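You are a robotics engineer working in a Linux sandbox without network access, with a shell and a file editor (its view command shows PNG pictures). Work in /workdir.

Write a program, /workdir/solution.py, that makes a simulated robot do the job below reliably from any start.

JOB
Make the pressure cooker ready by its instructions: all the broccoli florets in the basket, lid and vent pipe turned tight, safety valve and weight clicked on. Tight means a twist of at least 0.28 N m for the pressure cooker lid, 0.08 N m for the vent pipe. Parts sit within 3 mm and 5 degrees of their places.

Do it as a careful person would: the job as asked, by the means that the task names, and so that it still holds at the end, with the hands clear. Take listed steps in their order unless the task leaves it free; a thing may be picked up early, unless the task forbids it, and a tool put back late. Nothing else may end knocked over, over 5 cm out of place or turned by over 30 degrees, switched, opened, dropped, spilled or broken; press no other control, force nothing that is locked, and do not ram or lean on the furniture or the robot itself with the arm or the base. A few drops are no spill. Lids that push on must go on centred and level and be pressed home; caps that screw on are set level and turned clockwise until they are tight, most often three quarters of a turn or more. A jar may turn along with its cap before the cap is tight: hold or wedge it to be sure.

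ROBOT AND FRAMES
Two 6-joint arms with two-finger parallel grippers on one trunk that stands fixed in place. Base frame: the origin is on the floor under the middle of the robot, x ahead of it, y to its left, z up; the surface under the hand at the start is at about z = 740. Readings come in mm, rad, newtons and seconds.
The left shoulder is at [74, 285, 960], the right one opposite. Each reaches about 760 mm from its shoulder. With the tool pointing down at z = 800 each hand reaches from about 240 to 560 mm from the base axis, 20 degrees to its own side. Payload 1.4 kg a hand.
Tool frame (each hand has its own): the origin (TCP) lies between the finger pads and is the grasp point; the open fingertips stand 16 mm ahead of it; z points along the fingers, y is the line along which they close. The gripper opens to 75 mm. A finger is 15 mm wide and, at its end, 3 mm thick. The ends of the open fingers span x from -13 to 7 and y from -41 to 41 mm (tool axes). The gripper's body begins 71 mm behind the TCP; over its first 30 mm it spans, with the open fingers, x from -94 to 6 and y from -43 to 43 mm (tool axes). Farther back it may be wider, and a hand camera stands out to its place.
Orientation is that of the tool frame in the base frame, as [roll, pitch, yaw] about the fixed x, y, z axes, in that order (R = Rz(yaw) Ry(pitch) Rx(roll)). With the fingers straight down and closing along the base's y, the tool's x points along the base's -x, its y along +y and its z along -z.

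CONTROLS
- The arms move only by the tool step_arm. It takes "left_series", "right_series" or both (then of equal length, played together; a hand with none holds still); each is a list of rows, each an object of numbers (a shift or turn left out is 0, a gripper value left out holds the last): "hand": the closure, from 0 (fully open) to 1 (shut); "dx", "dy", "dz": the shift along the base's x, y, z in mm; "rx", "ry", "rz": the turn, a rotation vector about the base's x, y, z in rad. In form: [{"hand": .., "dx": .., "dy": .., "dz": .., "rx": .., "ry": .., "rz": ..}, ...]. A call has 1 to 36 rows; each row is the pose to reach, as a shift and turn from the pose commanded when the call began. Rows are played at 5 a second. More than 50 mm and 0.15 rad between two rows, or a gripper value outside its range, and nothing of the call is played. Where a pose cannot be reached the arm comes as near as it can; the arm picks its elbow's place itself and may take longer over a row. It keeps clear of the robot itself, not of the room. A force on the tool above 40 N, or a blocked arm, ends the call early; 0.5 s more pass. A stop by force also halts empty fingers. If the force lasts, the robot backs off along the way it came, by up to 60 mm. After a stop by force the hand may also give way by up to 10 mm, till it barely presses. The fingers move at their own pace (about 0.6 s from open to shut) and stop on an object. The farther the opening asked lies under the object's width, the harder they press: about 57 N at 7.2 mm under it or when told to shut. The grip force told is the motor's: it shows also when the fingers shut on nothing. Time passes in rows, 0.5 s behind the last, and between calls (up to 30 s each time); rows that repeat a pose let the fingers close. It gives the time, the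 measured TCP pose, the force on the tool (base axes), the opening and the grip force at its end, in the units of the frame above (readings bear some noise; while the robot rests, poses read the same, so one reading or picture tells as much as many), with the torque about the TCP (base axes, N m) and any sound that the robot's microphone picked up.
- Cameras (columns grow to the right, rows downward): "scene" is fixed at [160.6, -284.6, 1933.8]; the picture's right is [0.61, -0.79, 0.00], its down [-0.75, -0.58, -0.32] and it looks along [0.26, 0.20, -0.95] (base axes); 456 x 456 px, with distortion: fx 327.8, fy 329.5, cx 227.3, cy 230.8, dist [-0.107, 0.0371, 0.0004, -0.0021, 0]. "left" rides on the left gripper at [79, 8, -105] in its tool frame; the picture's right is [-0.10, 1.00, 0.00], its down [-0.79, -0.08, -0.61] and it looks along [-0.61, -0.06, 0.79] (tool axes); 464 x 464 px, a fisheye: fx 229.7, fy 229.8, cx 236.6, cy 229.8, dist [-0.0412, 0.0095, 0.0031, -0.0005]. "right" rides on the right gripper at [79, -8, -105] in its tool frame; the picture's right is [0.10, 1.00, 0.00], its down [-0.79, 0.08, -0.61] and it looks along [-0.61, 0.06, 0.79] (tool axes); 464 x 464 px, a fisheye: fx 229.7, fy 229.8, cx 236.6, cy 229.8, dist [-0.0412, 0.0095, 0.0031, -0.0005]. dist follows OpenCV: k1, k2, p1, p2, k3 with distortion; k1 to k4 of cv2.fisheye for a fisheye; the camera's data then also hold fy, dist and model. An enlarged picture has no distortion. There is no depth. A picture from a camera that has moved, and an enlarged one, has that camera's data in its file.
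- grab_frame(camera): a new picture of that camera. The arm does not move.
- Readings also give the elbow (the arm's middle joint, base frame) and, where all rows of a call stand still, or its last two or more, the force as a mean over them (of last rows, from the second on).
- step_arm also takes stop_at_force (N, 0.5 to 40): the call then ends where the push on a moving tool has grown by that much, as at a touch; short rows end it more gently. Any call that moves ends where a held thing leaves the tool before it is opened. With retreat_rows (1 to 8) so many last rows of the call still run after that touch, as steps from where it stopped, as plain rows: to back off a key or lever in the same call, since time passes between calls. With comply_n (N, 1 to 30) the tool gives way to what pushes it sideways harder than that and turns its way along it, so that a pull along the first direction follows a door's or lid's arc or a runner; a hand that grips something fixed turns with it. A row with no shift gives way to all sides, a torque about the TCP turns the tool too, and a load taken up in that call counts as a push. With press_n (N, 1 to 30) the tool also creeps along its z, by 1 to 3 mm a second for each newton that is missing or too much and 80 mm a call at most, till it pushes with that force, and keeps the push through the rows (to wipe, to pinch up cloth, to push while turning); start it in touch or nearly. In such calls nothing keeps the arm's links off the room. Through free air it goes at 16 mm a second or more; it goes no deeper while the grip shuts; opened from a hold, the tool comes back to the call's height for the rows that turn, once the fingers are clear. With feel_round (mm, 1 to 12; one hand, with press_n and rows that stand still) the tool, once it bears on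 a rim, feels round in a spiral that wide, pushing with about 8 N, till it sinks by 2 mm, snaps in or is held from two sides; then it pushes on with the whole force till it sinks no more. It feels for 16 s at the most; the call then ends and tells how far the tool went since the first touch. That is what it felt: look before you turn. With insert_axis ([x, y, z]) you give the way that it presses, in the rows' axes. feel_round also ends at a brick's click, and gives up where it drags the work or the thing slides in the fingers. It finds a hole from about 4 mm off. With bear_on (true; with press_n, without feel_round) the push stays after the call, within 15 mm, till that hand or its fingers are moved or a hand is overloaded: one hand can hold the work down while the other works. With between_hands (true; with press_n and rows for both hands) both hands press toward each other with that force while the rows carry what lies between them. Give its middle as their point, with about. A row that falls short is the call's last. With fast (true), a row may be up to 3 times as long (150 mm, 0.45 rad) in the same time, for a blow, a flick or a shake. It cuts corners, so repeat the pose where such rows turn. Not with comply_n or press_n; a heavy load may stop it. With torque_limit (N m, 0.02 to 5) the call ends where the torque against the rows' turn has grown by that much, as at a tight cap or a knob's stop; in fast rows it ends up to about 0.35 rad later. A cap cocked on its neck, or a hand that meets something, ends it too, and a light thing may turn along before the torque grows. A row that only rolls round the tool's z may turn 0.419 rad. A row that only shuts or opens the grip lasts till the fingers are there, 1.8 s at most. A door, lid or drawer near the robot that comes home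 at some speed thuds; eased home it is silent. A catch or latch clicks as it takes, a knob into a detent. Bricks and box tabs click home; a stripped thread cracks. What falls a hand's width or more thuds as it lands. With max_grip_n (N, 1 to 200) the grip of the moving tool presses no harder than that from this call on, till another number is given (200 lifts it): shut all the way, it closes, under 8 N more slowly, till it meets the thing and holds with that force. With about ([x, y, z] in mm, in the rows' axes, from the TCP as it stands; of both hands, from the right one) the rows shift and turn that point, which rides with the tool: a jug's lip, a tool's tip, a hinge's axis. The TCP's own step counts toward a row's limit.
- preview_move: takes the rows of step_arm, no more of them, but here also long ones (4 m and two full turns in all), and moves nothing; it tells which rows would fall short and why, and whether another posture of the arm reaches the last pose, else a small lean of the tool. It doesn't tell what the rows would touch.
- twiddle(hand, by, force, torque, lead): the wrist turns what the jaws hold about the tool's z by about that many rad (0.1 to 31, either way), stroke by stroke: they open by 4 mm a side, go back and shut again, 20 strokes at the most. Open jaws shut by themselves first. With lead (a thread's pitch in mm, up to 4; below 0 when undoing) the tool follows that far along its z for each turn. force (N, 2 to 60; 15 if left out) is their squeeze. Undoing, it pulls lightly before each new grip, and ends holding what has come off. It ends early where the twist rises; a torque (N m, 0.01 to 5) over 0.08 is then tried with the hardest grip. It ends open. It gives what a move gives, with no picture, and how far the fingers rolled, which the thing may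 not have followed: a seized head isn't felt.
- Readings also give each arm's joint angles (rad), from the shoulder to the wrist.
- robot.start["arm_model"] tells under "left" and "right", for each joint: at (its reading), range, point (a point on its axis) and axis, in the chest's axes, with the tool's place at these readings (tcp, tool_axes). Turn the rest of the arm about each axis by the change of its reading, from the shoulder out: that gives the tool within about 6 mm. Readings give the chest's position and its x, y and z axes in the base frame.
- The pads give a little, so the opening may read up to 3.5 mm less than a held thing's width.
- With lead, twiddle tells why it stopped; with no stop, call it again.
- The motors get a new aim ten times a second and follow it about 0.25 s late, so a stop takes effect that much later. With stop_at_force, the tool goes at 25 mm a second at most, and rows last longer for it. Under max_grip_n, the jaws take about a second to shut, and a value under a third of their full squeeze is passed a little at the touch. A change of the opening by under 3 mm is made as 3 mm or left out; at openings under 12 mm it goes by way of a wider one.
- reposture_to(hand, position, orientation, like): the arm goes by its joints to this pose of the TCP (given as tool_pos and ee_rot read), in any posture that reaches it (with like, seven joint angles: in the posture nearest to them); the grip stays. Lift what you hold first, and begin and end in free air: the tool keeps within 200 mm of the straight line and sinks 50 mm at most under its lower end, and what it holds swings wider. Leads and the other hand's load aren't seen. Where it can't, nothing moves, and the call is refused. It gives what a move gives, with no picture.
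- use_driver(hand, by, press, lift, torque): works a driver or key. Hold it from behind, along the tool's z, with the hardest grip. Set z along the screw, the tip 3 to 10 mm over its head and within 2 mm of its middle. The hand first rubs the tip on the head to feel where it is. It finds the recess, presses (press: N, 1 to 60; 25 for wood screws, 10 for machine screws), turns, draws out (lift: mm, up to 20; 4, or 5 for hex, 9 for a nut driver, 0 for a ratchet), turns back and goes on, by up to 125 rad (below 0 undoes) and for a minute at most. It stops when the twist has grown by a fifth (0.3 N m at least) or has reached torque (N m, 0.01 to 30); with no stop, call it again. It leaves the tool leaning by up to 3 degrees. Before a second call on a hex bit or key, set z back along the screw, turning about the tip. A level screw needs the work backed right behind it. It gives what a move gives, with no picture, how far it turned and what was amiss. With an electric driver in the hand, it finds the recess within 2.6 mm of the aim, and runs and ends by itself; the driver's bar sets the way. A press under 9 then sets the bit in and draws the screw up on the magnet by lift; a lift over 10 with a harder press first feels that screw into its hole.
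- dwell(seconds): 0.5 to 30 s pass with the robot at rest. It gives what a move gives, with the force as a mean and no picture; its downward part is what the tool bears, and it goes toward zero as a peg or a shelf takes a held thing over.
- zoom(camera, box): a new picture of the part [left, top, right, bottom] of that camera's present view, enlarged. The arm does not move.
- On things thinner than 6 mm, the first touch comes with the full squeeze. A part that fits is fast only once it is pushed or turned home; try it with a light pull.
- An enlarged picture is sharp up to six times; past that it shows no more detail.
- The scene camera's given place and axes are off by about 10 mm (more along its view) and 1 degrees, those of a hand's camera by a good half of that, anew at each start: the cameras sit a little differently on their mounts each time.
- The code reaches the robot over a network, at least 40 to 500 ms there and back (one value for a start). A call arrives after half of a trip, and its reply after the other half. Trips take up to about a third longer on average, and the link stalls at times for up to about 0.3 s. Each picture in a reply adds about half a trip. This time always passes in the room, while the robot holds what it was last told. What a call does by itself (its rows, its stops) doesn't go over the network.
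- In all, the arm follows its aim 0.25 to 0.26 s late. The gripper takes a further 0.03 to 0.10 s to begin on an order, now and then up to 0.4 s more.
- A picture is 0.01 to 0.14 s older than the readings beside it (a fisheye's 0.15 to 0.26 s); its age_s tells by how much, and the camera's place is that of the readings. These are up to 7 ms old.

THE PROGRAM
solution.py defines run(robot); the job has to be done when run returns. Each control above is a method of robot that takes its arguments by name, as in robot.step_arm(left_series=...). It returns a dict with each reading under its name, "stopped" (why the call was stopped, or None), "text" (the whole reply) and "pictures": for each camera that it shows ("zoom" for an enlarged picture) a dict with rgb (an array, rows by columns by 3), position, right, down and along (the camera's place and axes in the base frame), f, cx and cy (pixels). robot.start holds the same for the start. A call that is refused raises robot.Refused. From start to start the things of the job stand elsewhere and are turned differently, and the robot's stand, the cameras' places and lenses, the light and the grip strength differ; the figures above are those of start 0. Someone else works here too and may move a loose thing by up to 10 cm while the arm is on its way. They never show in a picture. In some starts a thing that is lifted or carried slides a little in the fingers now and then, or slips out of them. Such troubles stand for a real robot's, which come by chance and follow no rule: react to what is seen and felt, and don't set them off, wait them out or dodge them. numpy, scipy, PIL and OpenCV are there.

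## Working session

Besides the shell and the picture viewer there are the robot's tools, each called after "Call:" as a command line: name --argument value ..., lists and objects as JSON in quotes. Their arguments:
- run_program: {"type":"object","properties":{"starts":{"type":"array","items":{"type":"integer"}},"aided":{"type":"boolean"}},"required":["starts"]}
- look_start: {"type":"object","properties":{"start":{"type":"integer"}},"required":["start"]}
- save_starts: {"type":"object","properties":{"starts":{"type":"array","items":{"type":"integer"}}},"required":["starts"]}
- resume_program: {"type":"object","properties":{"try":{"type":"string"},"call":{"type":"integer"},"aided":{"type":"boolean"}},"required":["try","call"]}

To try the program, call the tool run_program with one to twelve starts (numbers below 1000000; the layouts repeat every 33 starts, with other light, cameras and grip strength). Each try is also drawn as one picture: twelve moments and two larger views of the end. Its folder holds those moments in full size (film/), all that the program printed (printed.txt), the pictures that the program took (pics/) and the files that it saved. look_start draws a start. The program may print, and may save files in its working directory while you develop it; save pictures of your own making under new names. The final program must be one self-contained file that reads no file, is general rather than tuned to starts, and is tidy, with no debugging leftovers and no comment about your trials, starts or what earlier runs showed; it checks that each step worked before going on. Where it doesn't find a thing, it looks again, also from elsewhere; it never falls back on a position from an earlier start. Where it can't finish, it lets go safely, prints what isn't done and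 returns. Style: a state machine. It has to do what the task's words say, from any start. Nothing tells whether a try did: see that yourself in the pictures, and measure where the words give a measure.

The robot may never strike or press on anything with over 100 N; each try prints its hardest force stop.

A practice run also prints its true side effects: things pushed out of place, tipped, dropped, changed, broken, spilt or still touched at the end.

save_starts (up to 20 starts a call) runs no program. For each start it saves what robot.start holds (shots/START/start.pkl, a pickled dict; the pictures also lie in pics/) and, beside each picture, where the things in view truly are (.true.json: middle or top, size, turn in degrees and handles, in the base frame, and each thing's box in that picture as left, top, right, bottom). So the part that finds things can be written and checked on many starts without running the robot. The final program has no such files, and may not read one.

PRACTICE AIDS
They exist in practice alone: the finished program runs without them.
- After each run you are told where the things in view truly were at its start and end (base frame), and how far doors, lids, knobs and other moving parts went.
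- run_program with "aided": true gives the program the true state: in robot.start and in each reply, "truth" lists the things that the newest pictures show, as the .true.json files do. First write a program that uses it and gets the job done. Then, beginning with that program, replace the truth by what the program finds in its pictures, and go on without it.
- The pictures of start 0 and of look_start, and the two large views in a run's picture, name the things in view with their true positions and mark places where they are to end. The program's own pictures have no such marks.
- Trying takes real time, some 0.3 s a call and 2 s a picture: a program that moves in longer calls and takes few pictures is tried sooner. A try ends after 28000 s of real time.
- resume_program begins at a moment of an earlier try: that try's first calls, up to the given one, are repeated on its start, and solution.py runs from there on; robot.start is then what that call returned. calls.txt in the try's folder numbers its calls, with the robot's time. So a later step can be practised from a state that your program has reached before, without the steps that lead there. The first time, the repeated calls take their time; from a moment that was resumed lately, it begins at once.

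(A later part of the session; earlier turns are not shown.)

```bash
cd /workdir && cat dev/src/70_bench.py
```

```text
# ---------------------------------------------------------------- finding, taking and setting down

# Azimuth (degrees), radius, height, pitch and roll (degrees) of the postures from which the table is searched.
LOOKOUTS = {"left": [(-35, 300, 250, 8, 0), (-20, 330, 220, 3, 60), (-12, 320, 240, 28, 0), (22, 310, 240, 20, 0),
                     (18, 330, 220, 3, -65)],
            "right": [(40, 300, 250, 8, 0), (15, 330, 220, 3, -60), (18, 320, 240, 28, 0), (-4, 300, 240, 12, 0),
                      (5, 330, 220, 3, 60)]}


class Bench:
    """The two arms and what they know of the table."""

    def __init__(self, robot):
        readings = dict(robot.start)
        self.left, self.right = self.arms = [Arm(robot, side, readings) for side in ("left", "right")]
        self.calibration, self.chart, self.wanted = Calibration(self.arms), None, None
        self.pot, self.lid, self.basket, self.trivet, self.ring = self.big = [Pot(), Lid(), Basket(), Trivet(), Ring()]
        self.pipe, self.valve, self.weight, self.florets = Pipe(), Valve(), Weight(), [Floret() for _ in range(3)]
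        self.things = self.big + [self.pipe, self.valve, self.weight] + self.florets
        self.ring.level = TABLE + 15

    def room(self, *without):
        if self.chart is None:
            return Room(None, [[(520, 50, SOLID, 400, TABLE + 120)]])
        held = [arm.held for arm in self.arms]
        return Room(self.chart, [thing.obstacles() for thing in self.things
                                 if thing.frame is not None and thing not in without and thing not in held])

    def park(self, arm):
        """Draw the arm up and swing it out to its own side, as far as the wall allows."""
        azimuths = [45] if arm is self.left else [-5] if self.chart is None else [-45, -35, -25, -15, -5]
        tools = np.array([arm.reach.tool([rad(azimuth), 250, 220, 0.1, 0, 0]) for azimuth in azimuths])
        tool = tools[np.argmax(np.minimum(arm.clearance(self.room(), tools, hand_shape(FULL_OPENING)), 50))]
        if gap(arm.tool, tool)[0] > 30:
            arm.travel(tool, self.room())

    def use(self, arm):
        self.park(self.right if arm is self.left else self.left)

    def look_about(self, arm, swing=0.0):
        """Go from lookout to lookout and give a picture at each."""
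        self.use(arm)
        for azimuth, radius, height, pitch, roll in LOOKOUTS[arm.side]:
            posture = [rad(azimuth + swing), radius, height, rad(pitch), 0, rad(roll)]
            arm.travel(arm.reach.tool(posture), self.room(), FULL_OPENING)
            yield arm.view()

    def survey(self, swing):
        """Calibrate both hands, chart the table and find the things on it."""
        views = []
        for arm in self.arms:
            own, fingers = zip(*[(view, arm.finger_view()) for view in self.look_about(arm, swing)])
            if not arm.calibrate_camera(fingers):
                raise Trouble("the %s camera does not make out its fingers" % arm.side)
            for view in own:
                view.aim()
            arm.table_tint = table_tint(own)
            views += own
        self.calibration = Calibration(self.arms)
        for thing in self.big:
            sightings = round_sightings(thing, views)
            if not sightings:
                raise Trouble("the %s is not to be seen" % thing.name)
            for _, _, view, found in sightings:
                self.calibration.add(view, found.frame, thing, thing.level)
        self.calibration.solve(4)
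        for view in views:
            view.aim()
        for thing in self.big:
            thing.frame = thing.find_turn(views, pose([*self.calibration.marks[thing.mark], thing.level]))
            thing.fitted = True
        self.chart = Chart(views, self.big[:4], self.ring.place)
        for thing in self.things[len(self.big):]:
            self.pick_out(thing, views)

    def pick_out(self, thing, views):
        """Find roughly where a thing stands on the table. True if these pictures show it."""
        if thing.small:
            covers = [self.pot, self.lid, self.basket] + [self.ring] * (thing is self.weight)
            claimed = [other.place for other in self.things
                       if other is not thing and other.name == thing.name and other.frame is not None]
            places = [place for place in small_sightings(thing, views, covers, self.chart)
                      if all(flat_distance(place, other) > 30 for other in claimed)]
            levels = [self.chart.level(place) for place in places]
            if not places and self.lid.frame is not None:
                levels = [self.lid.place[2] + 25]
                places = [place for view in views for place, _ in blobs(view, thing, levels[0] + thing.pivot)
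                          if 28 < flat_distance(place, self.lid.place) < 85 and norm(place - view.eye) < 350]
            if not places:
                return False
            thing.level = levels[0]
            frame = pose([*places[0][:2], thing.level])
        else:
            others = [other for other in self.big[1:] if other.name != thing.name and other.frame is not None
                      and flat_distance(other.place, self.pot.place) > self.pot.radius]
            sightings = round_sightings(thing, views, others)
            if not sightings:
                return False
            _, _, view, found = max(sightings, key=lambda one: one[1])
            frame = thing.find_turn([view], found.frame)
        thing.frame, thing.mark, thing.fitted = frame, object(), not thing.small
        return True

    def search(self, arm, thing):
        """Look for a thing that is not where it was: from here, from higher up, then from all the lookouts."""
        if self.pick_out(thing, [arm.view()]):
            return
        arm.travel(arm.drawn_in(raised(arm.tool, max(TABLE + 230 - arm.tool[2, 3], 0))), self.room(), FULL_OPENING)
        if self.pick_out(thing, [arm.view()]):
            return
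        for swing in (0, 8):
            for other in sorted(self.arms, key=lambda one: one is not arm):
                if self.pick_out(thing, list(self.look_about(other, swing))):
                    return
        raise Trouble("the %s is nowhere to be seen" % thing.name)

    def sight(self, arm, thing, spread):
        """Measure a thing at rest that is thought to be within that spread of its frame. True if it is there."""
        view = arm.close_view(thing.middle, thing.top / 2 + 12 + 1.5 * spread) if thing.small else arm.view()
        frame = thing.measure(view, spread)
        if frame is None:
            return False
        if flat_distance(frame[:3, 3], thing.place) > 20:
            thing.mark = object()
        if thing.bands and tilt_of(frame) < rad(4) and abs(frame[2, 3] - thing.level) < 10:
            local = inverse(view.camera) @ frame
            self.calibration.add(view, frame, thing, thing.level)
            self.calibration.solve(1)
            view.aim()
            frame = view.camera @ local
        thing.frame, thing.fitted = frame, True
        return True

    def inspect(self, thing):
        """Get a close look at a thing of which only the place is known."""
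        for _ in range(4):
            if thing.frame is None:
                self.search(self.left, thing)
            if thing.fitted:
                return
            tools = pose(thing.middle) @ np.array([grip(np.zeros(3), depth, lean, yaw) for depth in (80, 125)
                                                   for lean in (0, 20, 40) for yaw in range(0, 360, 20)])
            blind = np.concatenate([np.minimum(blindness(some, self.room(thing), depth), 25) + depth / 30
                                    for some, depth in zip(np.split(tools, 2), (80, 125))])
            costs = np.array([effort(arm, tools, self.room(), FULL_OPENING) + blind for arm in self.arms])
            side, index = np.unravel_index(costs.argmin(), costs.shape)
            if costs.min() == np.inf:
                raise Trouble("the %s is out of reach" % thing.name)
            arm = self.arms[side]
            self.use(arm)
            arm.travel(tools[index], self.room(), FULL_OPENING)
            if not self.sight(arm, thing, 22):
                arm.failures.append(tools[index])
                self.search(arm, thing)
        if not thing.fitted:
            raise Trouble("the %s cannot be made out" % thing.name)

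    def grasp(self, arm, thing, tool):
        """Steer the fingers to that pose on the thing and shut them. False if it turned out to be elsewhere."""
        self.use(arm)
        arm.travel(arm.drawn_in(backed(tool, HOVER)), self.room(), thing.opening)
        for look, spread in enumerate((15, 6, 6, 6)):
            before = thing.frame
            if not self.sight(arm, thing, spread):
                arm.failures.append(tool)
                arm.line(arm.drawn_in(raised(arm.tool, 50)))
                self.search(arm, thing)
                return False
            moved = thing.motion_since(before) @ tool
            length, angle = gap(moved, tool)
            beyond = bool(arm.slack_as_read([moved])[0] < OVERREACH - 3)
            if length > 18 or angle > rad(15) or beyond:
                arm.failures += [tool] * beyond
                arm.line(arm.drawn_in(raised(arm.tool, NEAR)))
                return False
            tool, back = moved, NEAR * (look == 0 or look < 3 and length > 7)
            lift = thing.small * max(thing.bottom + 2.2 - apply(tool, fingertips(thing.opening))[:, 2].min(), 0)
            arm.settle(backed(raised(tool, lift), back), thing.speed)
            if not back:
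                break
        there = gap(arm.tool, raised(tool, lift))[0] < 7
        if there:
            arm.shut(thing.squeeze)
            thing.mark = object()
        if not there or not thing.width[0] < arm.opening < thing.width[1]:
            arm.failures.append(tool)
            self.let_go(arm, thing.opening)
            raise Trouble("the fingers missed the " + thing.name)
        arm.held, arm.hold, arm.lifted = thing, inverse(raised(tool, lift)) @ thing.frame, False
        return True

    def take(self, arm, thing, tool):
        if not self.grasp(arm, thing, tool):
            return False
        arm.lifted = True
        arm.steer(arm.drawn_in(raised(arm.tool, 30)), 50.0)
        self.check_hold(arm)
        return True

    def check_hold(self, arm, view=None):
        """See that the thing is still in the hand, and how it sits there."""
        thing = arm.held
        thing.frame = arm.tool @ arm.hold
        if arm.opening < thing.width[0]:
            raise Trouble("the %s slipped out of the fingers" % thing.name)
        if thing.edges:
            view = view or (arm.close_view(thing.middle, thing.top / 2 + 16) if thing.small else arm.view())
            pinch, across = apply(arm.tool, 8 * UP), arm.tool[:3, 1]
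            fits = [fit(view, thing.edges, turned(thing.frame, turn(share * thing.swinging * across), pinch),
                        leeway_in_hand(arm.tool, 3, thing.swinging), 6, thing.pivot) for share in (0, -1.3, 1.3, -3.3, 3.3)]
            found = max(fits, key=lambda one: one.score - 0.2 * gap(one.frame, thing.frame)[1])
            if found.score > thing.least_score:
                thing.frame, arm.hold = found.frame, inverse(arm.tool) @ found.frame

    def easiest(self, arm, frames):
        """Of the frames that the held thing might get, the one that suits the arm best."""
        cost = effort(arm, frames @ inverse(arm.hold), self.room(), arm.held.release)
        return frames[np.argmin(np.where(cost < np.inf, cost, 1000 - arm.slack(frames @ inverse(arm.hold))))]

    def let_go(self, arm, opening, rise=45.0):
        if arm.held:
            arm.held.frame, arm.held = arm.tool @ arm.hold, None
        arm.set_opening(opening, max_grip_n=200)
        arm.line(arm.drawn_in(raised(arm.tool, rise)), 60.0)

    def set_down(self, arm, frame, level):
        thing = arm.held
        frame = self.easiest(arm, spun(frame, [0, np.pi] if is_lying(frame) else thing.symmetry))
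        arm.travel(arm.drawn_in(raised(frame, 25) @ inverse(arm.hold)), self.room())
        self.check_hold(arm)
        arm.settle(raised(frame, 10) @ inverse(arm.hold), 50.0)
        arm.steer(raised(frame, -1) @ inverse(arm.hold), 20.0)
        self.let_go(arm, thing.release)
        thing.frame, thing.level = frame, level

    def put_aside(self, arm):
        """Set down what the hand holds, on a free spot near by."""
        thing, room = arm.held, self.room()
        thing.frame = arm.tool @ arm.hold
        choices = [(effort(arm, thing.stances(frame) @ inverse(arm.hold), room, thing.release).min() + against
                    + flat_distance(spot[:3, 3], thing.place) / 50, frame, spot[2, 3])
                   for spot, against in free_spots(thing, room, [arm.reach.foot]) for frame in thing.rests(spot)]
        cost, frame, level = min(choices, key=lambda choice: choice[0], default=(np.inf, None, None))
        if cost == np.inf:
            raise Trouble("there is nowhere to set the %s down" % thing.name)
        self.set_down(arm, frame, level)

    def free_hand(self, arm):
        """After trouble: set down what is still held, or note where it was lost, and back off."""
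        thing = arm.held
        if thing is not None and arm.lifted:
            arm.shut(thing.squeeze)
            if arm.opening > thing.width[0]:
                arm.line(arm.drawn_in(raised(arm.tool, 25)), 40.0)
                return self.put_aside(arm)
            frame, arm.held = arm.tool @ arm.hold, None
            thing.level = self.chart.level(frame[:3, 3])
            thing.frame, thing.fitted = shifted(levelled(frame), (thing.level - frame[2, 3]) * UP), False
        if arm.held or arm.clearance(self.room(), arm.tool[None], arm.shape())[0] < 20:
            self.let_go(arm, min(arm.opening + 12, FULL_OPENING))

    def look_at_far_lid(self):
        """See from nearer by where the lid lies and how it is turned."""
        arm, lid = self.left, self.lid
        self.use(arm)
        for _ in range(3):
            arm.travel(arm.reach.tool([arm.reach.bearing(lid.place), 440, 200, rad(12), 0, 0]), self.room(), FULL_OPENING)
            view = arm.close_view(lid.middle, 135)
            frame = lid.measure(view, 20)
            if frame is not None:
                lid.frame = raised(lid.find_turn([view], frame), lid.level - frame[2, 3])
                print("   far lid", lid.place, np.degrees(heading(lid.frame[:, 0])))
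                return
            self.search(arm, lid)
        raise Trouble("the lid cannot be made out")

    def pull_lid_nearer(self):
        arm = self.left
        self.look_at_far_lid()
        pulls = []
        for lid in (FarLid(), FarthestLid()):
            lid.frame = self.lid.frame
            pulls.append((*plan_pull(lid, arm, self.room(self.lid)), lid))
        cost, tool, shift, lid = min(pulls, key=lambda pull: pull[0])
        if cost == np.inf:
            raise Trouble("the lid is out of reach")
        try:
            if self.grasp(arm, lid, tool):
                arm.line(shifted(arm.tool, shift), 16.0)
                lid.frame, arm.held = arm.tool @ arm.hold, None
                arm.set_opening(lid.release, max_grip_n=200)
                arm.steer(backed(arm.tool, NEAR), 40.0)
                arm.steer(arm.drawn_in(raised(arm.tool, 70)), 60.0)
                if not self.sight(arm, lid, 20):
                    self.search(arm, lid)
        finally:
            self.lid.frame, self.lid.mark = lid.frame, object()

    def fetch(self, thing, goal=None, keep_off=None):
        """Get a thing into the left hand with a grip that suits the goal, or else just off the ground to keep off."""
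        self.wanted = thing
        for _ in range(10):
            self.inspect(thing)
            move = plan_move(thing, self.arms, self.room(thing), goal, keep_off)
            if move is None and thing is self.lid:
                self.pull_lid_nearer()
            elif move is None:
                raise Trouble("there is no way to take the " + thing.name)
            elif self.take(move.arm, thing, move.tool):
                if move.spot:
                    self.set_down(move.arm, *move.spot)
                if not move.spot or keep_off is not None:
                    return
        raise Trouble("the %s could not be got hold of" % thing.name)
```

```bash
cd /workdir && cat dev/src/60_plan.py dev/src/50_arm.py
```

```text
# ---------------------------------------------------------------- planning grips, stopovers and the pot's way

HOVER, NEAR = 60.0, 24.0
OVERREACH = -7.0
STOPOVER = 7.0
CROWDED = 135.0
Move = collections.namedtuple("Move", "arm tool spot cost")


def effort(arm, tools, room, opening):
    """What speaks against each pose of the tool; infinite where it is out of reach or would hit something."""
    slack = np.min([arm.slack(tools), arm.slack(backed(tools, NEAR)) + 4, arm.slack(raised(tools, NEAR)) + 4], 0)
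    cost, within = np.full(slack.shape, np.inf), slack > 4
    tools, balls = tools[within], hand_shape(opening)
    clearance = np.minimum(arm.clearance(room, tools, balls), arm.clearance(room, backed(tools, 40), balls))
    exits = np.array([raised(tools, height) for height in range(45, 166, 30)])
    cramped = (clearance > 1) & (exits[..., 2, 3] < TABLE + 220) & (arm.slack(exits) < 0)
    leaving = np.full(cramped.shape, np.inf)
    leaving[cramped] = arm.clearance(room, arm.drawn_in(exits[cramped]), balls)
    clearance = np.minimum(clearance, leaving.min(0) - 14)
    strain = (np.maximum(24 - slack[within], 0) / 5 + np.maximum(14 - clearance, 0) / 2
              + 4 * np.arccos(np.clip(-tools[:, 2, 2], -1, 1)) + 0.6 * np.abs(arm.reach.posture(tools)[5]))
    cost[within] = np.where(clearance > 1, strain + 8 * arm.failures_at(tools), np.inf)
    return cost


def blindness(tools, room, depth):
    """What speaks against each pose where something stands between the camera and a point that far ahead."""
    shares = np.array([0.2, 0.3, 0.4, 0.5, 0.65, 0.8])
    balls = np.array([(79 * share, 0, depth - (105 + depth + NEAR) * share, 5, 0) for share in shares])
    clearance = room.clearance(carried(tools, balls), balls[:, 3:])
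    return np.where(clearance < -5, np.inf, 9.0 * (clearance < 0))


def grip_effort(arm, thing, tools, room):
    """The effort of taking the thing with each pose of the tool. A small thing has to be in sight."""
    costs = effort(arm, tools, room, thing.opening)
    if thing.small:
        costs[costs < np.inf] += blindness(tools[costs < np.inf], room, 8)
    return costs


def margins(points, chart, posts):
    """How far the points are from everything that stands on the table, and from its edges."""
    least = np.min([look_up(layer, points) for layer in (chart.inside, chart.card, chart.low)], 0)
    for x, y, _, outer, _ in posts:
        least = np.minimum(least, np.hypot(points[..., 0] - x, points[..., 1] - y) - outer)
    return least


def free_spots(thing, room, feet):
    """Frames in which the thing could be set down, on the table or on the board, and what speaks against each."""
    points = GRID[::3, ::3].reshape(-1, 2)
    board = look_up(room.chart.board, points)
    margin = margins(points, room.chart, room.posts) - thing.radius
    margin = np.minimum(margin, np.where(board > 0, board - thing.radius, 1.5 * (-board - min(thing.radius, 22))))
    distance = np.min([np.linalg.norm(points - foot[:2], axis=1) for foot in feet], 0)
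    spots, taken = [], np.zeros(len(points), bool)
    for index in np.argsort(distance / 20 - np.minimum(margin, 45)):
        if margin[index] > 8 and distance[index] < 640 and not taken[index]:
            taken |= np.linalg.norm(points - points[index], axis=1) < 40
            spots.append((pose([*points[index], room.chart.level(points[index])]), max(35 - margin[index], 0) / 6))
    return spots


def plan_move(thing, arms, room, goal=None, keep_off=None):
    """The first move of the easiest way to bring the thing to one of the goal's frames in the first arm's hand,
    or None if there is no way.

    With keep_off, posts that mark ground to be cleared, the thing is to be set down somewhere else.
    """
    grips, drawbacks, unfitness = (np.array(part) for part in zip(*thing.grips()))

    def rate(arm, frames, room):
        """For each frame and grip, the effort in the best stance and the tool's pose in it."""
        stances = [thing.stances(frame) for frame in frames]
        tools = np.concatenate(stances)[:, None] @ grips
        costs = np.split(grip_effort(arm, thing, tools, room), np.cumsum([len(some) for some in stances])[:-1])
        return np.array([cost.min(0) for cost in costs]), tools[costs[0].argmin(0), np.arange(len(grips))]

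    finish = drawbacks + unfitness
    if goal is not None:
        finish += effort(arms[0], goal[:, None] @ grips, room, thing.release).min(0)
    here = [rate(arm, [thing.frame], room) for arm in arms]
    total = here[0][0][0] + finish
    best = Move(arms[0], here[0][1][total.argmin()], None, total.min() if keep_off is None else np.inf)
    later = room if keep_off is None else Room(room.chart, [room.posts, keep_off])
    spots = free_spots(thing, later, [arm.reach.foot for arm in arms])
    if spots and best.cost > finish.min() + STOPOVER + 3:
        frames, levels, against = zip(*[(frame, spot[2, 3], cost) for spot, cost in spots for frame in thing.rests(spot)])
        there = [rate(arm, frames, later)[0] + np.array(against)[:, None] for arm in arms]
        onward = np.min(there[0] + finish, 1)
        for costs in there * 2 if keep_off is None else []:
            leaving = np.min(costs + onward[:, None], 0) + drawbacks + STOPOVER
            onward = np.minimum(onward, np.min(costs + leaving, 1))
        for arm, (cost, tools), costs in zip(arms, here, there):
            total = cost + drawbacks + costs + onward[:, None] + STOPOVER
            if total.min() < best.cost:
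                spot, index = np.unravel_index(total.argmin(), total.shape)
                best = Move(arm, tools[index], (frames[spot], levels[spot]), total.min())
    return best if best.cost < np.inf else None


def taking_effort(arm, thing, frame, room):
    grips = np.array([one for one, _, _ in thing.grips()])
    return grip_effort(arm, thing, thing.stances(frame)[:, None] @ grips, room).min()


def plan_pull(lid, arm, room):
    """For a lid that is too far off to be lifted: the effort, where to grip it, and the shift that brings it nearer."""
    bearing = arm.reach.bearing(lid.place)
    shifts = np.array([-length * toward(bearing + rad(angle)) for length in range(30, 161, 13) for angle in range(-40, 41, 10)])
    ways = lid.place + np.linspace(0, 1, 6)[:, None, None] * shifts
    spare = np.minimum(margins(ways, room.chart, room.posts), look_up(room.chart.board, ways)) - lid.radius
    spare = np.min(spare + np.maximum(12 - spare[0], 0), 0)
    taking = [min(taking_effort(arm, Lid(), shifted(lid.frame, shift + 15 * toward(bearing)), room), 60 + shift @ toward(bearing) / 8)
              for shift in shifts]
    grips, drawbacks, _ = (np.array(part) for part in zip(*lid.grips()))
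    tools, balls = lid.plumb @ grips, hand_shape(lid.opening)
    slack = arm.slack(tools)
    slack[slack > -40] = arm.slack_as_read(tools[slack > -40])
    drawbacks += np.where(slack < OVERREACH, np.inf, np.maximum(20 - slack, 0) / 2 + 6 * np.abs(arm.reach.posture(tools)[4]))
    drawbacks += 3 * arm.failures_at(tools)
    chosen = np.argsort(drawbacks + np.maximum(15 - arm.clearance(room, tools, balls), 0) / 3)[:30]
    pulls = np.tile(tools[chosen], (3, len(shifts), 1, 1, 1))
    pulls[..., :3, 3] += np.array([0, 0.5, 1])[:, None, None, None] * shifts[:, None]
    clearance = arm.clearance(room, pulls, balls).min(0)
    cost = ((taking + np.linalg.norm(shifts, axis=1) / 40 + np.maximum(25 - spare, 0) / 4)[:, None]
            + np.maximum(15 - clearance, 0) / 3 + drawbacks[chosen])
    cost[(spare[:, None] < 5) | (clearance < -1)] = np.inf
    shift, index = np.unravel_index(cost.argmin(), cost.shape)
    print("   pull", type(lid).__name__, cost.min(), slack[chosen][index], clearance[shift, index], shifts[shift], np.degrees(arm.reach.posture(tools[chosen[index]])[3:]), grips[chosen[index]][:3, 3])
    return cost.min(), tools[chosen[index]], shifts[shift]


def plan_way(pot, foot, chart, loose):
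    """Points along which to slide the pot to where the arm works best, and the loose things that are in the way."""
    ground = np.min([chart.inside + 16, chart.board, chart.low, chart.card - 45], 0) - 80
    points = GRID[::2, ::2].reshape(-1, 2)
    distance = np.linalg.norm(points - foot[:2], axis=1)
    ends = points[(look_up(ground, points) > 8) & (distance > 290) & (distance < 410)]
    if not len(ends):
        raise Trouble("there is no room for the pot within reach")
    shares = np.linspace(0, 1, 21)[:, None]
    across = unit(ends - pot.place[:2])[:, ::-1] * [1, -1]
    bows = np.arange(-120, 121, 15)
    ways = (pot.place[:2] + shares * (ends - pot.place[:2])[:, None, None]
            + bows[:, None, None] * np.sin(np.pi * shares) * across[:, None, None])
    room = look_up(ground, ways)
    room = np.min(room + np.maximum(22 - room[..., :1], 0) * np.maximum(1 - 4 * shares[:, 0], 0), 2)
    distance = np.linalg.norm(ends - foot[:2], axis=1)[:, None]
    cost = (np.maximum(22 - room, 0) ** 2 / 25 + np.abs(bows) / 60 + np.linalg.norm(ends - pot.place[:2], axis=1)[:, None] / 80
            + np.maximum(np.abs(distance - 335) - 20, 0) ** 2 / 110)
    gaps = []
    for thing in loose:
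        apart = np.linalg.norm(ways - thing.middle[:2], axis=3)
        passing = np.min(apart - np.minimum(80 + thing.radius + 14, apart[..., :1] - 2 + 40 * shares[:, 0]), 2)
        gaps.append(np.minimum(passing, apart[..., -1] - (CROWDED + thing.radius if thing.small else 0)))
        shifting = 40 if flat_distance(thing.place, pot.place) < CROWDED else 12 if thing.radius > 90 else 6
        cost += np.where(gaps[-1] < 0, shifting, np.maximum(15 - gaps[-1], 0) / 8)
    best = np.unravel_index(cost.argmin(), cost.shape)
    return ways[best], [thing for thing, spare in zip(loose, gaps) if spare[best] < 0]


# ---------------------------------------------------------------- moving one arm

class Arm:
    """One arm with its hand camera. Moves are closed on the readings, which takes out the arm's sag."""

    def __init__(self, robot, side, readings):
        self.robot, self.side, self.readings = robot, side, readings
        foot = np.add(robot.start["arm_model"][side]["point"][0], robot.start["chest position"])
        self.reach = Reach([foot[0], foot[1], robot.start["chest position"][2]])
        self.lens = robot.start["pictures"][side]
        self.mount = inverse(self.reading) @ self.camera_as_told(self.lens)
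        self.errors = np.zeros(14)
        self.table_tint = np.zeros(3)
        self.held, self.hold, self.lifted = None, None, False
        self.stopped, self.at_limit, self.clicks, self.failures = None, False, 0, []

    @property
    def reading(self):
        angles = self.readings[self.side + "_ee_rot"]
        return pose(self.readings[self.side + "_tool_pos"], Rotation.from_euler("xyz", angles).as_matrix())

    @property
    def tool(self):
        return self.actual(self.reading)

    def hinges(self, reading):
        """The axes of the first eight errors: the foot's two tilts and the six joints' offsets."""
        return [(self.reach.foot, axis) for axis in np.eye(3)[:2]] + self.reach.joints(reading)

    def actual(self, reading):
        """Where the tool is when it is read there. Errors 8 to 10 shift the foot, the last three turn the camera."""
        tool = reading
        for (point, axis), error in zip(self.hinges(reading)[::-1], self.errors[7::-1]):
            tool = turned(tool, turn(error * axis), point)
        return shifted(tool, self.errors[8:11])

    def camera(self, tool):
        return tool @ pose(np.zeros(3), turn(self.errors[11:])) @ self.mount

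    def as_read(self, tool):
        reading = tool
        for _ in range(3):
            reading = reading @ inverse(self.actual(reading)) @ tool
        return reading

    @property
    def opening(self):
        return self.readings[self.side + "_opening"]

    @property
    def force(self):
        return np.array(self.readings[self.side + "_wrist_force"], float)

    @staticmethod
    def camera_as_told(picture):
        axes = np.array([picture["right"], picture["down"], picture["along"]], float).T
        return pose(picture["position"], Rotation.from_matrix(axes).as_matrix())

    def call(self, control, **arguments):
        try:
            reply = getattr(self.robot, control)(**arguments)
        except self.robot.Refused as refusal:
            raise Trouble("%s was refused: %s" % (control, refusal))
        self.readings.update({key: value for key, value in reply.items() if key.startswith(("left_", "right_"))})
        self.stopped = reply.get("stopped")
        self.clicks += len(re.findall("heard:.*(?:snap|click)", reply.get("text", "")))
        return reply

    def view(self, box=None):
        if box is None:
            picture = self.call("grab_frame", camera=self.side)["pictures"][self.side]
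        else:
            picture = self.call("zoom", camera=self.side, box=[float(edge) for edge in box])["pictures"]["zoom"]
        return View(picture, self)

    def close_view(self, place, radius):
        """An enlarged picture of a ball of that radius."""
        whole = View(self.lens, self)
        half = np.clip(whole.focal[0] * radius / norm(place - whole.eye), whole.size / 12, whole.size / 3)
        middle = np.clip(whole.project(place), half, whole.size - half)
        return self.view(np.r_[middle - half, middle + half])

    def finger_view(self):
        return self.close_view(apply(self.tool, [0, 0, 5]), 60)

    def calibrate_camera(self, views):
        """Place the camera on the hand by the fingers' outline, which stays sharp in a blend of pictures."""
        view = views[0]
        view.rgb = np.mean([one.rgb for one in views], 0)
        view.clear = np.pad(np.ones((view.size - 6,) * 2, np.uint8), 3)
        fingers = finger_edges(np.mean([one.opening for one in views]))
        shifts = [(*across, along) for across in circle(8, 0, 4)[:, :2] for along in range(-32, 33, 16)]
        fits = [fit(view, lambda eye: fingers, shifted(view.tool, view.camera[:3, :3] @ shift),
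                    leeway(14, 14, 0.008, 0.008), search=10) for shift in shifts]
        found = max(fits, key=lambda one: one.score)
        if found.score > 0.5:
            self.mount = inverse(found.frame) @ view.camera
        return found.score > 0.5

    def send(self, start, path, opening=None, **options):
        """Command the steps from the start to each pose of the path."""
        rows = []
        for step in path:
            change = np.r_[step[:3, 3] - start[:3, 3], turn_vector(step[:3, :3] @ start[:3, :3].T)]
            rows.append(dict(zip(("dx", "dy", "dz", "rx", "ry", "rz"), map(float, change))))
            if opening is not None:
                rows[-1]["hand"] = float(np.clip(1 - opening / FULL_OPENING, 0, 1))
        reply = self.call("step_arm", **{self.side + "_series": rows}, **options)
        self.at_limit = "at its end" in reply.get("text", "")
        return "out of reach" not in reply.get("text", "")

    def play(self, path, opening=None, rest=1, **options):
        """Run through the poses, five a second. True if nothing stopped the arm.

        A joint at its end is freed with a longer first step; a command that the arm cannot follow is taken back.
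        """
        path = [self.as_read(step) for step in path]
        while self.at_limit and len(path) > 1 and np.less(gap(path[1], self.reading), (30, 0.12)).all():
            path.pop(0)
        path += path[-1:] * rest
        for first in range(0, len(path), 36):
            part = path[first:first + 36]
            reachable = self.send(self.reading, part, opening, **options)
            lag = gap(self.reading, part[-1])[0]
            if not self.stopped and lag > (35 if reachable else 15):
                if reachable:
                    self.send(part[-1], [blend(part[-1], self.reading, share) for share in np.linspace(0, 1, 8)])
                self.stopped = "it fell short by %.0f mm" % lag
            if self.stopped:
                return False
        return True

    def paced(self, way, speed):
        """Poses along a way, a fifth of a second apart, with a soft start and stop, and slower at full stretch."""
        way = [blend(a, b, share) for a, b in zip(way, way[1:]) for share in np.arange(4) / 4] + way[-1:]
        _, radius, height, pitch, _, _ = self.reach.posture(np.array([self.as_read(step) for step in way]))
        bends = np.abs(np.diff(self.reach.fold(radius, height, pitch)[3]))
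        steps = [gap(a, b) for a, b in zip(way, way[1:])]
        time = np.r_[0, np.cumsum([max(length / speed, 150 * bend / speed, angle / min(0.5, speed / 100))
                                   for (length, angle), bend in zip(steps, bends)])]
        count = int(np.ceil(5 * time[-1])) + 1
        weights = np.minimum(np.minimum(np.arange(count), np.arange(count)[::-1]) + 1, 2)
        places = np.interp(np.cumsum(weights) / weights.sum() * time[-1], time, np.arange(len(way)))
        return [blend(way[int(at)], way[min(int(at) + 1, len(way) - 1)], at % 1) for at in places]

    def line(self, goal, speed=80.0, **options):
        return self.play(self.paced([self.tool, goal], speed), **options)

    def follow(self, way, speed, opening=None):
        if not self.play(self.paced(way, speed), opening):
            raise Trouble("the %s arm was stopped: %s" % (self.side, self.stopped))

    def steer(self, goal, speed):
        self.follow([self.tool, goal], speed)

    def settle(self, goal, speed=60.0, within=0.8, tries=3):
        """Go straight to the goal and trim until the readings agree with it, but not against something in the way."""
        for _ in range(tries):
            self.steer(goal, speed)
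            length, angle = gap(self.tool, goal)
            if length < within and angle < rad(0.8) or self.force @ unit(self.tool[:3, 3] - goal[:3, 3]) > 8:
                break

    def lower(self, goal):
        """Sink to the goal, or until the load meets something."""
        borne = self.force[2]
        for _ in range(3):
            if not self.line(goal, 10.0, stop_at_force=12) or self.force[2] > borne + 3 or self.tool[2, 3] < goal[2, 3] + 0.7:
                break

    def twist(self, point, angle, step, **options):
        """Turn clockwise about an upright axis through the point, that much a row. Gives the angle that was made."""
        start, before = self.tool, self.reach.posture(self.tool)
        angles = np.r_[0, 0, np.arange(step, angle + step / 2, step)]
        for first in range(0, len(angles), 35):
            if not self.play([shifted(turned(start, turn(-one * UP), point), (self.tool[2, 3] - start[2, 3]) * UP)
                              for one in angles[first:first + 35]], **options):
                break
        change = before - self.reach.posture(self.tool)
        return change[0] + change[5]

    def set_opening(self, opening, **options):
        self.play([self.tool], opening, rest=2, **options)

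    def shut(self, squeeze):
        """Close the fingers with that force, until they come no further."""
        for _ in range(4):
            before = self.opening
            self.set_opening(0.0, max_grip_n=squeeze)
            if self.readings[self.side + "_gripper_force"] > 0.6 * min(squeeze, 40) or before - self.opening < 0.5:
                break

    def sweep(self, start, goal):
        """A way that swings about the arm's foot, so that it stays within reach."""
        a, b = self.reach.posture(start), self.reach.posture(goal)
        length, angle = gap(start, goal)
        count = int(max(length / 25, max(angle, abs(b[5] - a[5])) / 0.15)) + 2
        way = []
        for share in np.linspace(0, 1, count):
            step = self.reach.tool(a + share * (b - a))
            step[2, 3] = start[2, 3] + share * (goal[2, 3] - start[2, 3])
            way.append(step)
        return way

    def drawn_in(self, tools):
        """The poses, moved toward the arm's foot as far as they need to be within reach."""
        drawn, inward = np.array(tools), unit((self.reach.foot - tools[..., :3, 3]) * [1, 1, 0])
        for _ in range(12):
            slack = self.slack(drawn)
            if np.all(slack >= 0):
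                break
            drawn[..., :3, 3] += inward * np.where(slack < 0, np.minimum(1.5 - slack, 12), 0)[..., None]
        return np.where((slack < 0)[..., None, None], tools, drawn)

    def slack(self, tools):
        """How far the poses are inside the arm's limits, which hold for the joints as they are read."""
        return self.reach.slack(tools, self.errors[5], self.errors[7])

    def slack_as_read(self, tools):
        """The same with all of the arm's errors, for poses at the very end of its reach."""
        return np.array([self.reach.slack(self.as_read(tool)) for tool in tools])

    def failures_at(self, tools):
        """For each pose, how often one much like it has come to nothing."""
        return sum((np.linalg.norm(tools[:, :3, 3] - failed[:3, 3], axis=1) < 30)
                   & (np.einsum("nij,ij->n", tools[:, :3, :3], failed[:3, :3]) > 2.9) for failed in self.failures)

    def clearance(self, room, tools, balls):
        """For each pose, how far the forearm and the balls that ride with the tool are from the room."""
        return np.minimum(room.clearance(carried(tools, balls), balls[:, 3:]),
                          room.clearance(self.reach.forearm(tools), FOREARM_BALLS))

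    def route(self, goal, room, balls):
        """The lowest way up, across and down that keeps the balls clear of the room."""
        ends, best = np.array([self.tool, goal]), (-np.inf, None)
        heights = np.arange(ends[:, 2, 3].min(), max(TABLE + 330, ends[0, 2, 3] + 1), 15.0)
        rises = np.maximum(heights - ends[:, 2, 3:], 0)
        shafts = np.array([[raised(end, rise) for rise in some] for end, some in zip(ends, rises)])
        shafts[rises > 0] = self.drawn_in(shafts[rises > 0])
        clear = self.clearance(room, shafts, balls)
        for top in range(len(heights)):
            across = np.array(self.sweep(*shafts[:, top]))
            away = np.linalg.norm(across[:, :3, 3] - ends[:, None, :3, 3], axis=2)
            needed = np.minimum(np.min(np.minimum(clear[:, :1], 18) - 2 + 0.3 * away, 0), 18)
            merit = np.minimum([np.min(self.clearance(room, across, balls) - needed),
                                clear[1, :top + 1].min() - min(clear[1, 0], 8) + 2,
                                2 * (self.slack(across[1:]).min() + 2)], 0).sum()
            if merit > best[0]:
                best = (merit, [*shafts[0, :top], *across, *shafts[1, :top][::-1]])
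            if merit >= 0:
                break
        if best[0] < -1: print("   route merit", best[0], clear[:, 0], goal[:3, 3])
        if best[0] < -14:
            self.failures.append(goal)
            raise Trouble("the %s arm finds no clear way" % self.side)
        return best[1]

    def shape(self, opening=None):
        """The balls that fill the hand and what it holds."""
        balls = hand_shape(max(self.opening, opening or 0.0))
        if self.held is None:
            return balls
        load = self.held.balls()
        load[:, :3] = apply(self.hold, load[:, :3])
        return np.vstack([balls, load])

    def travel(self, goal, room, opening=None):
        self.follow(self.route(goal, room, self.shape(opening)), 170.0 if self.held is None else 120.0, opening)
        if gap(self.tool, goal)[0] > 4:
            self.settle(goal, within=3.0)
```

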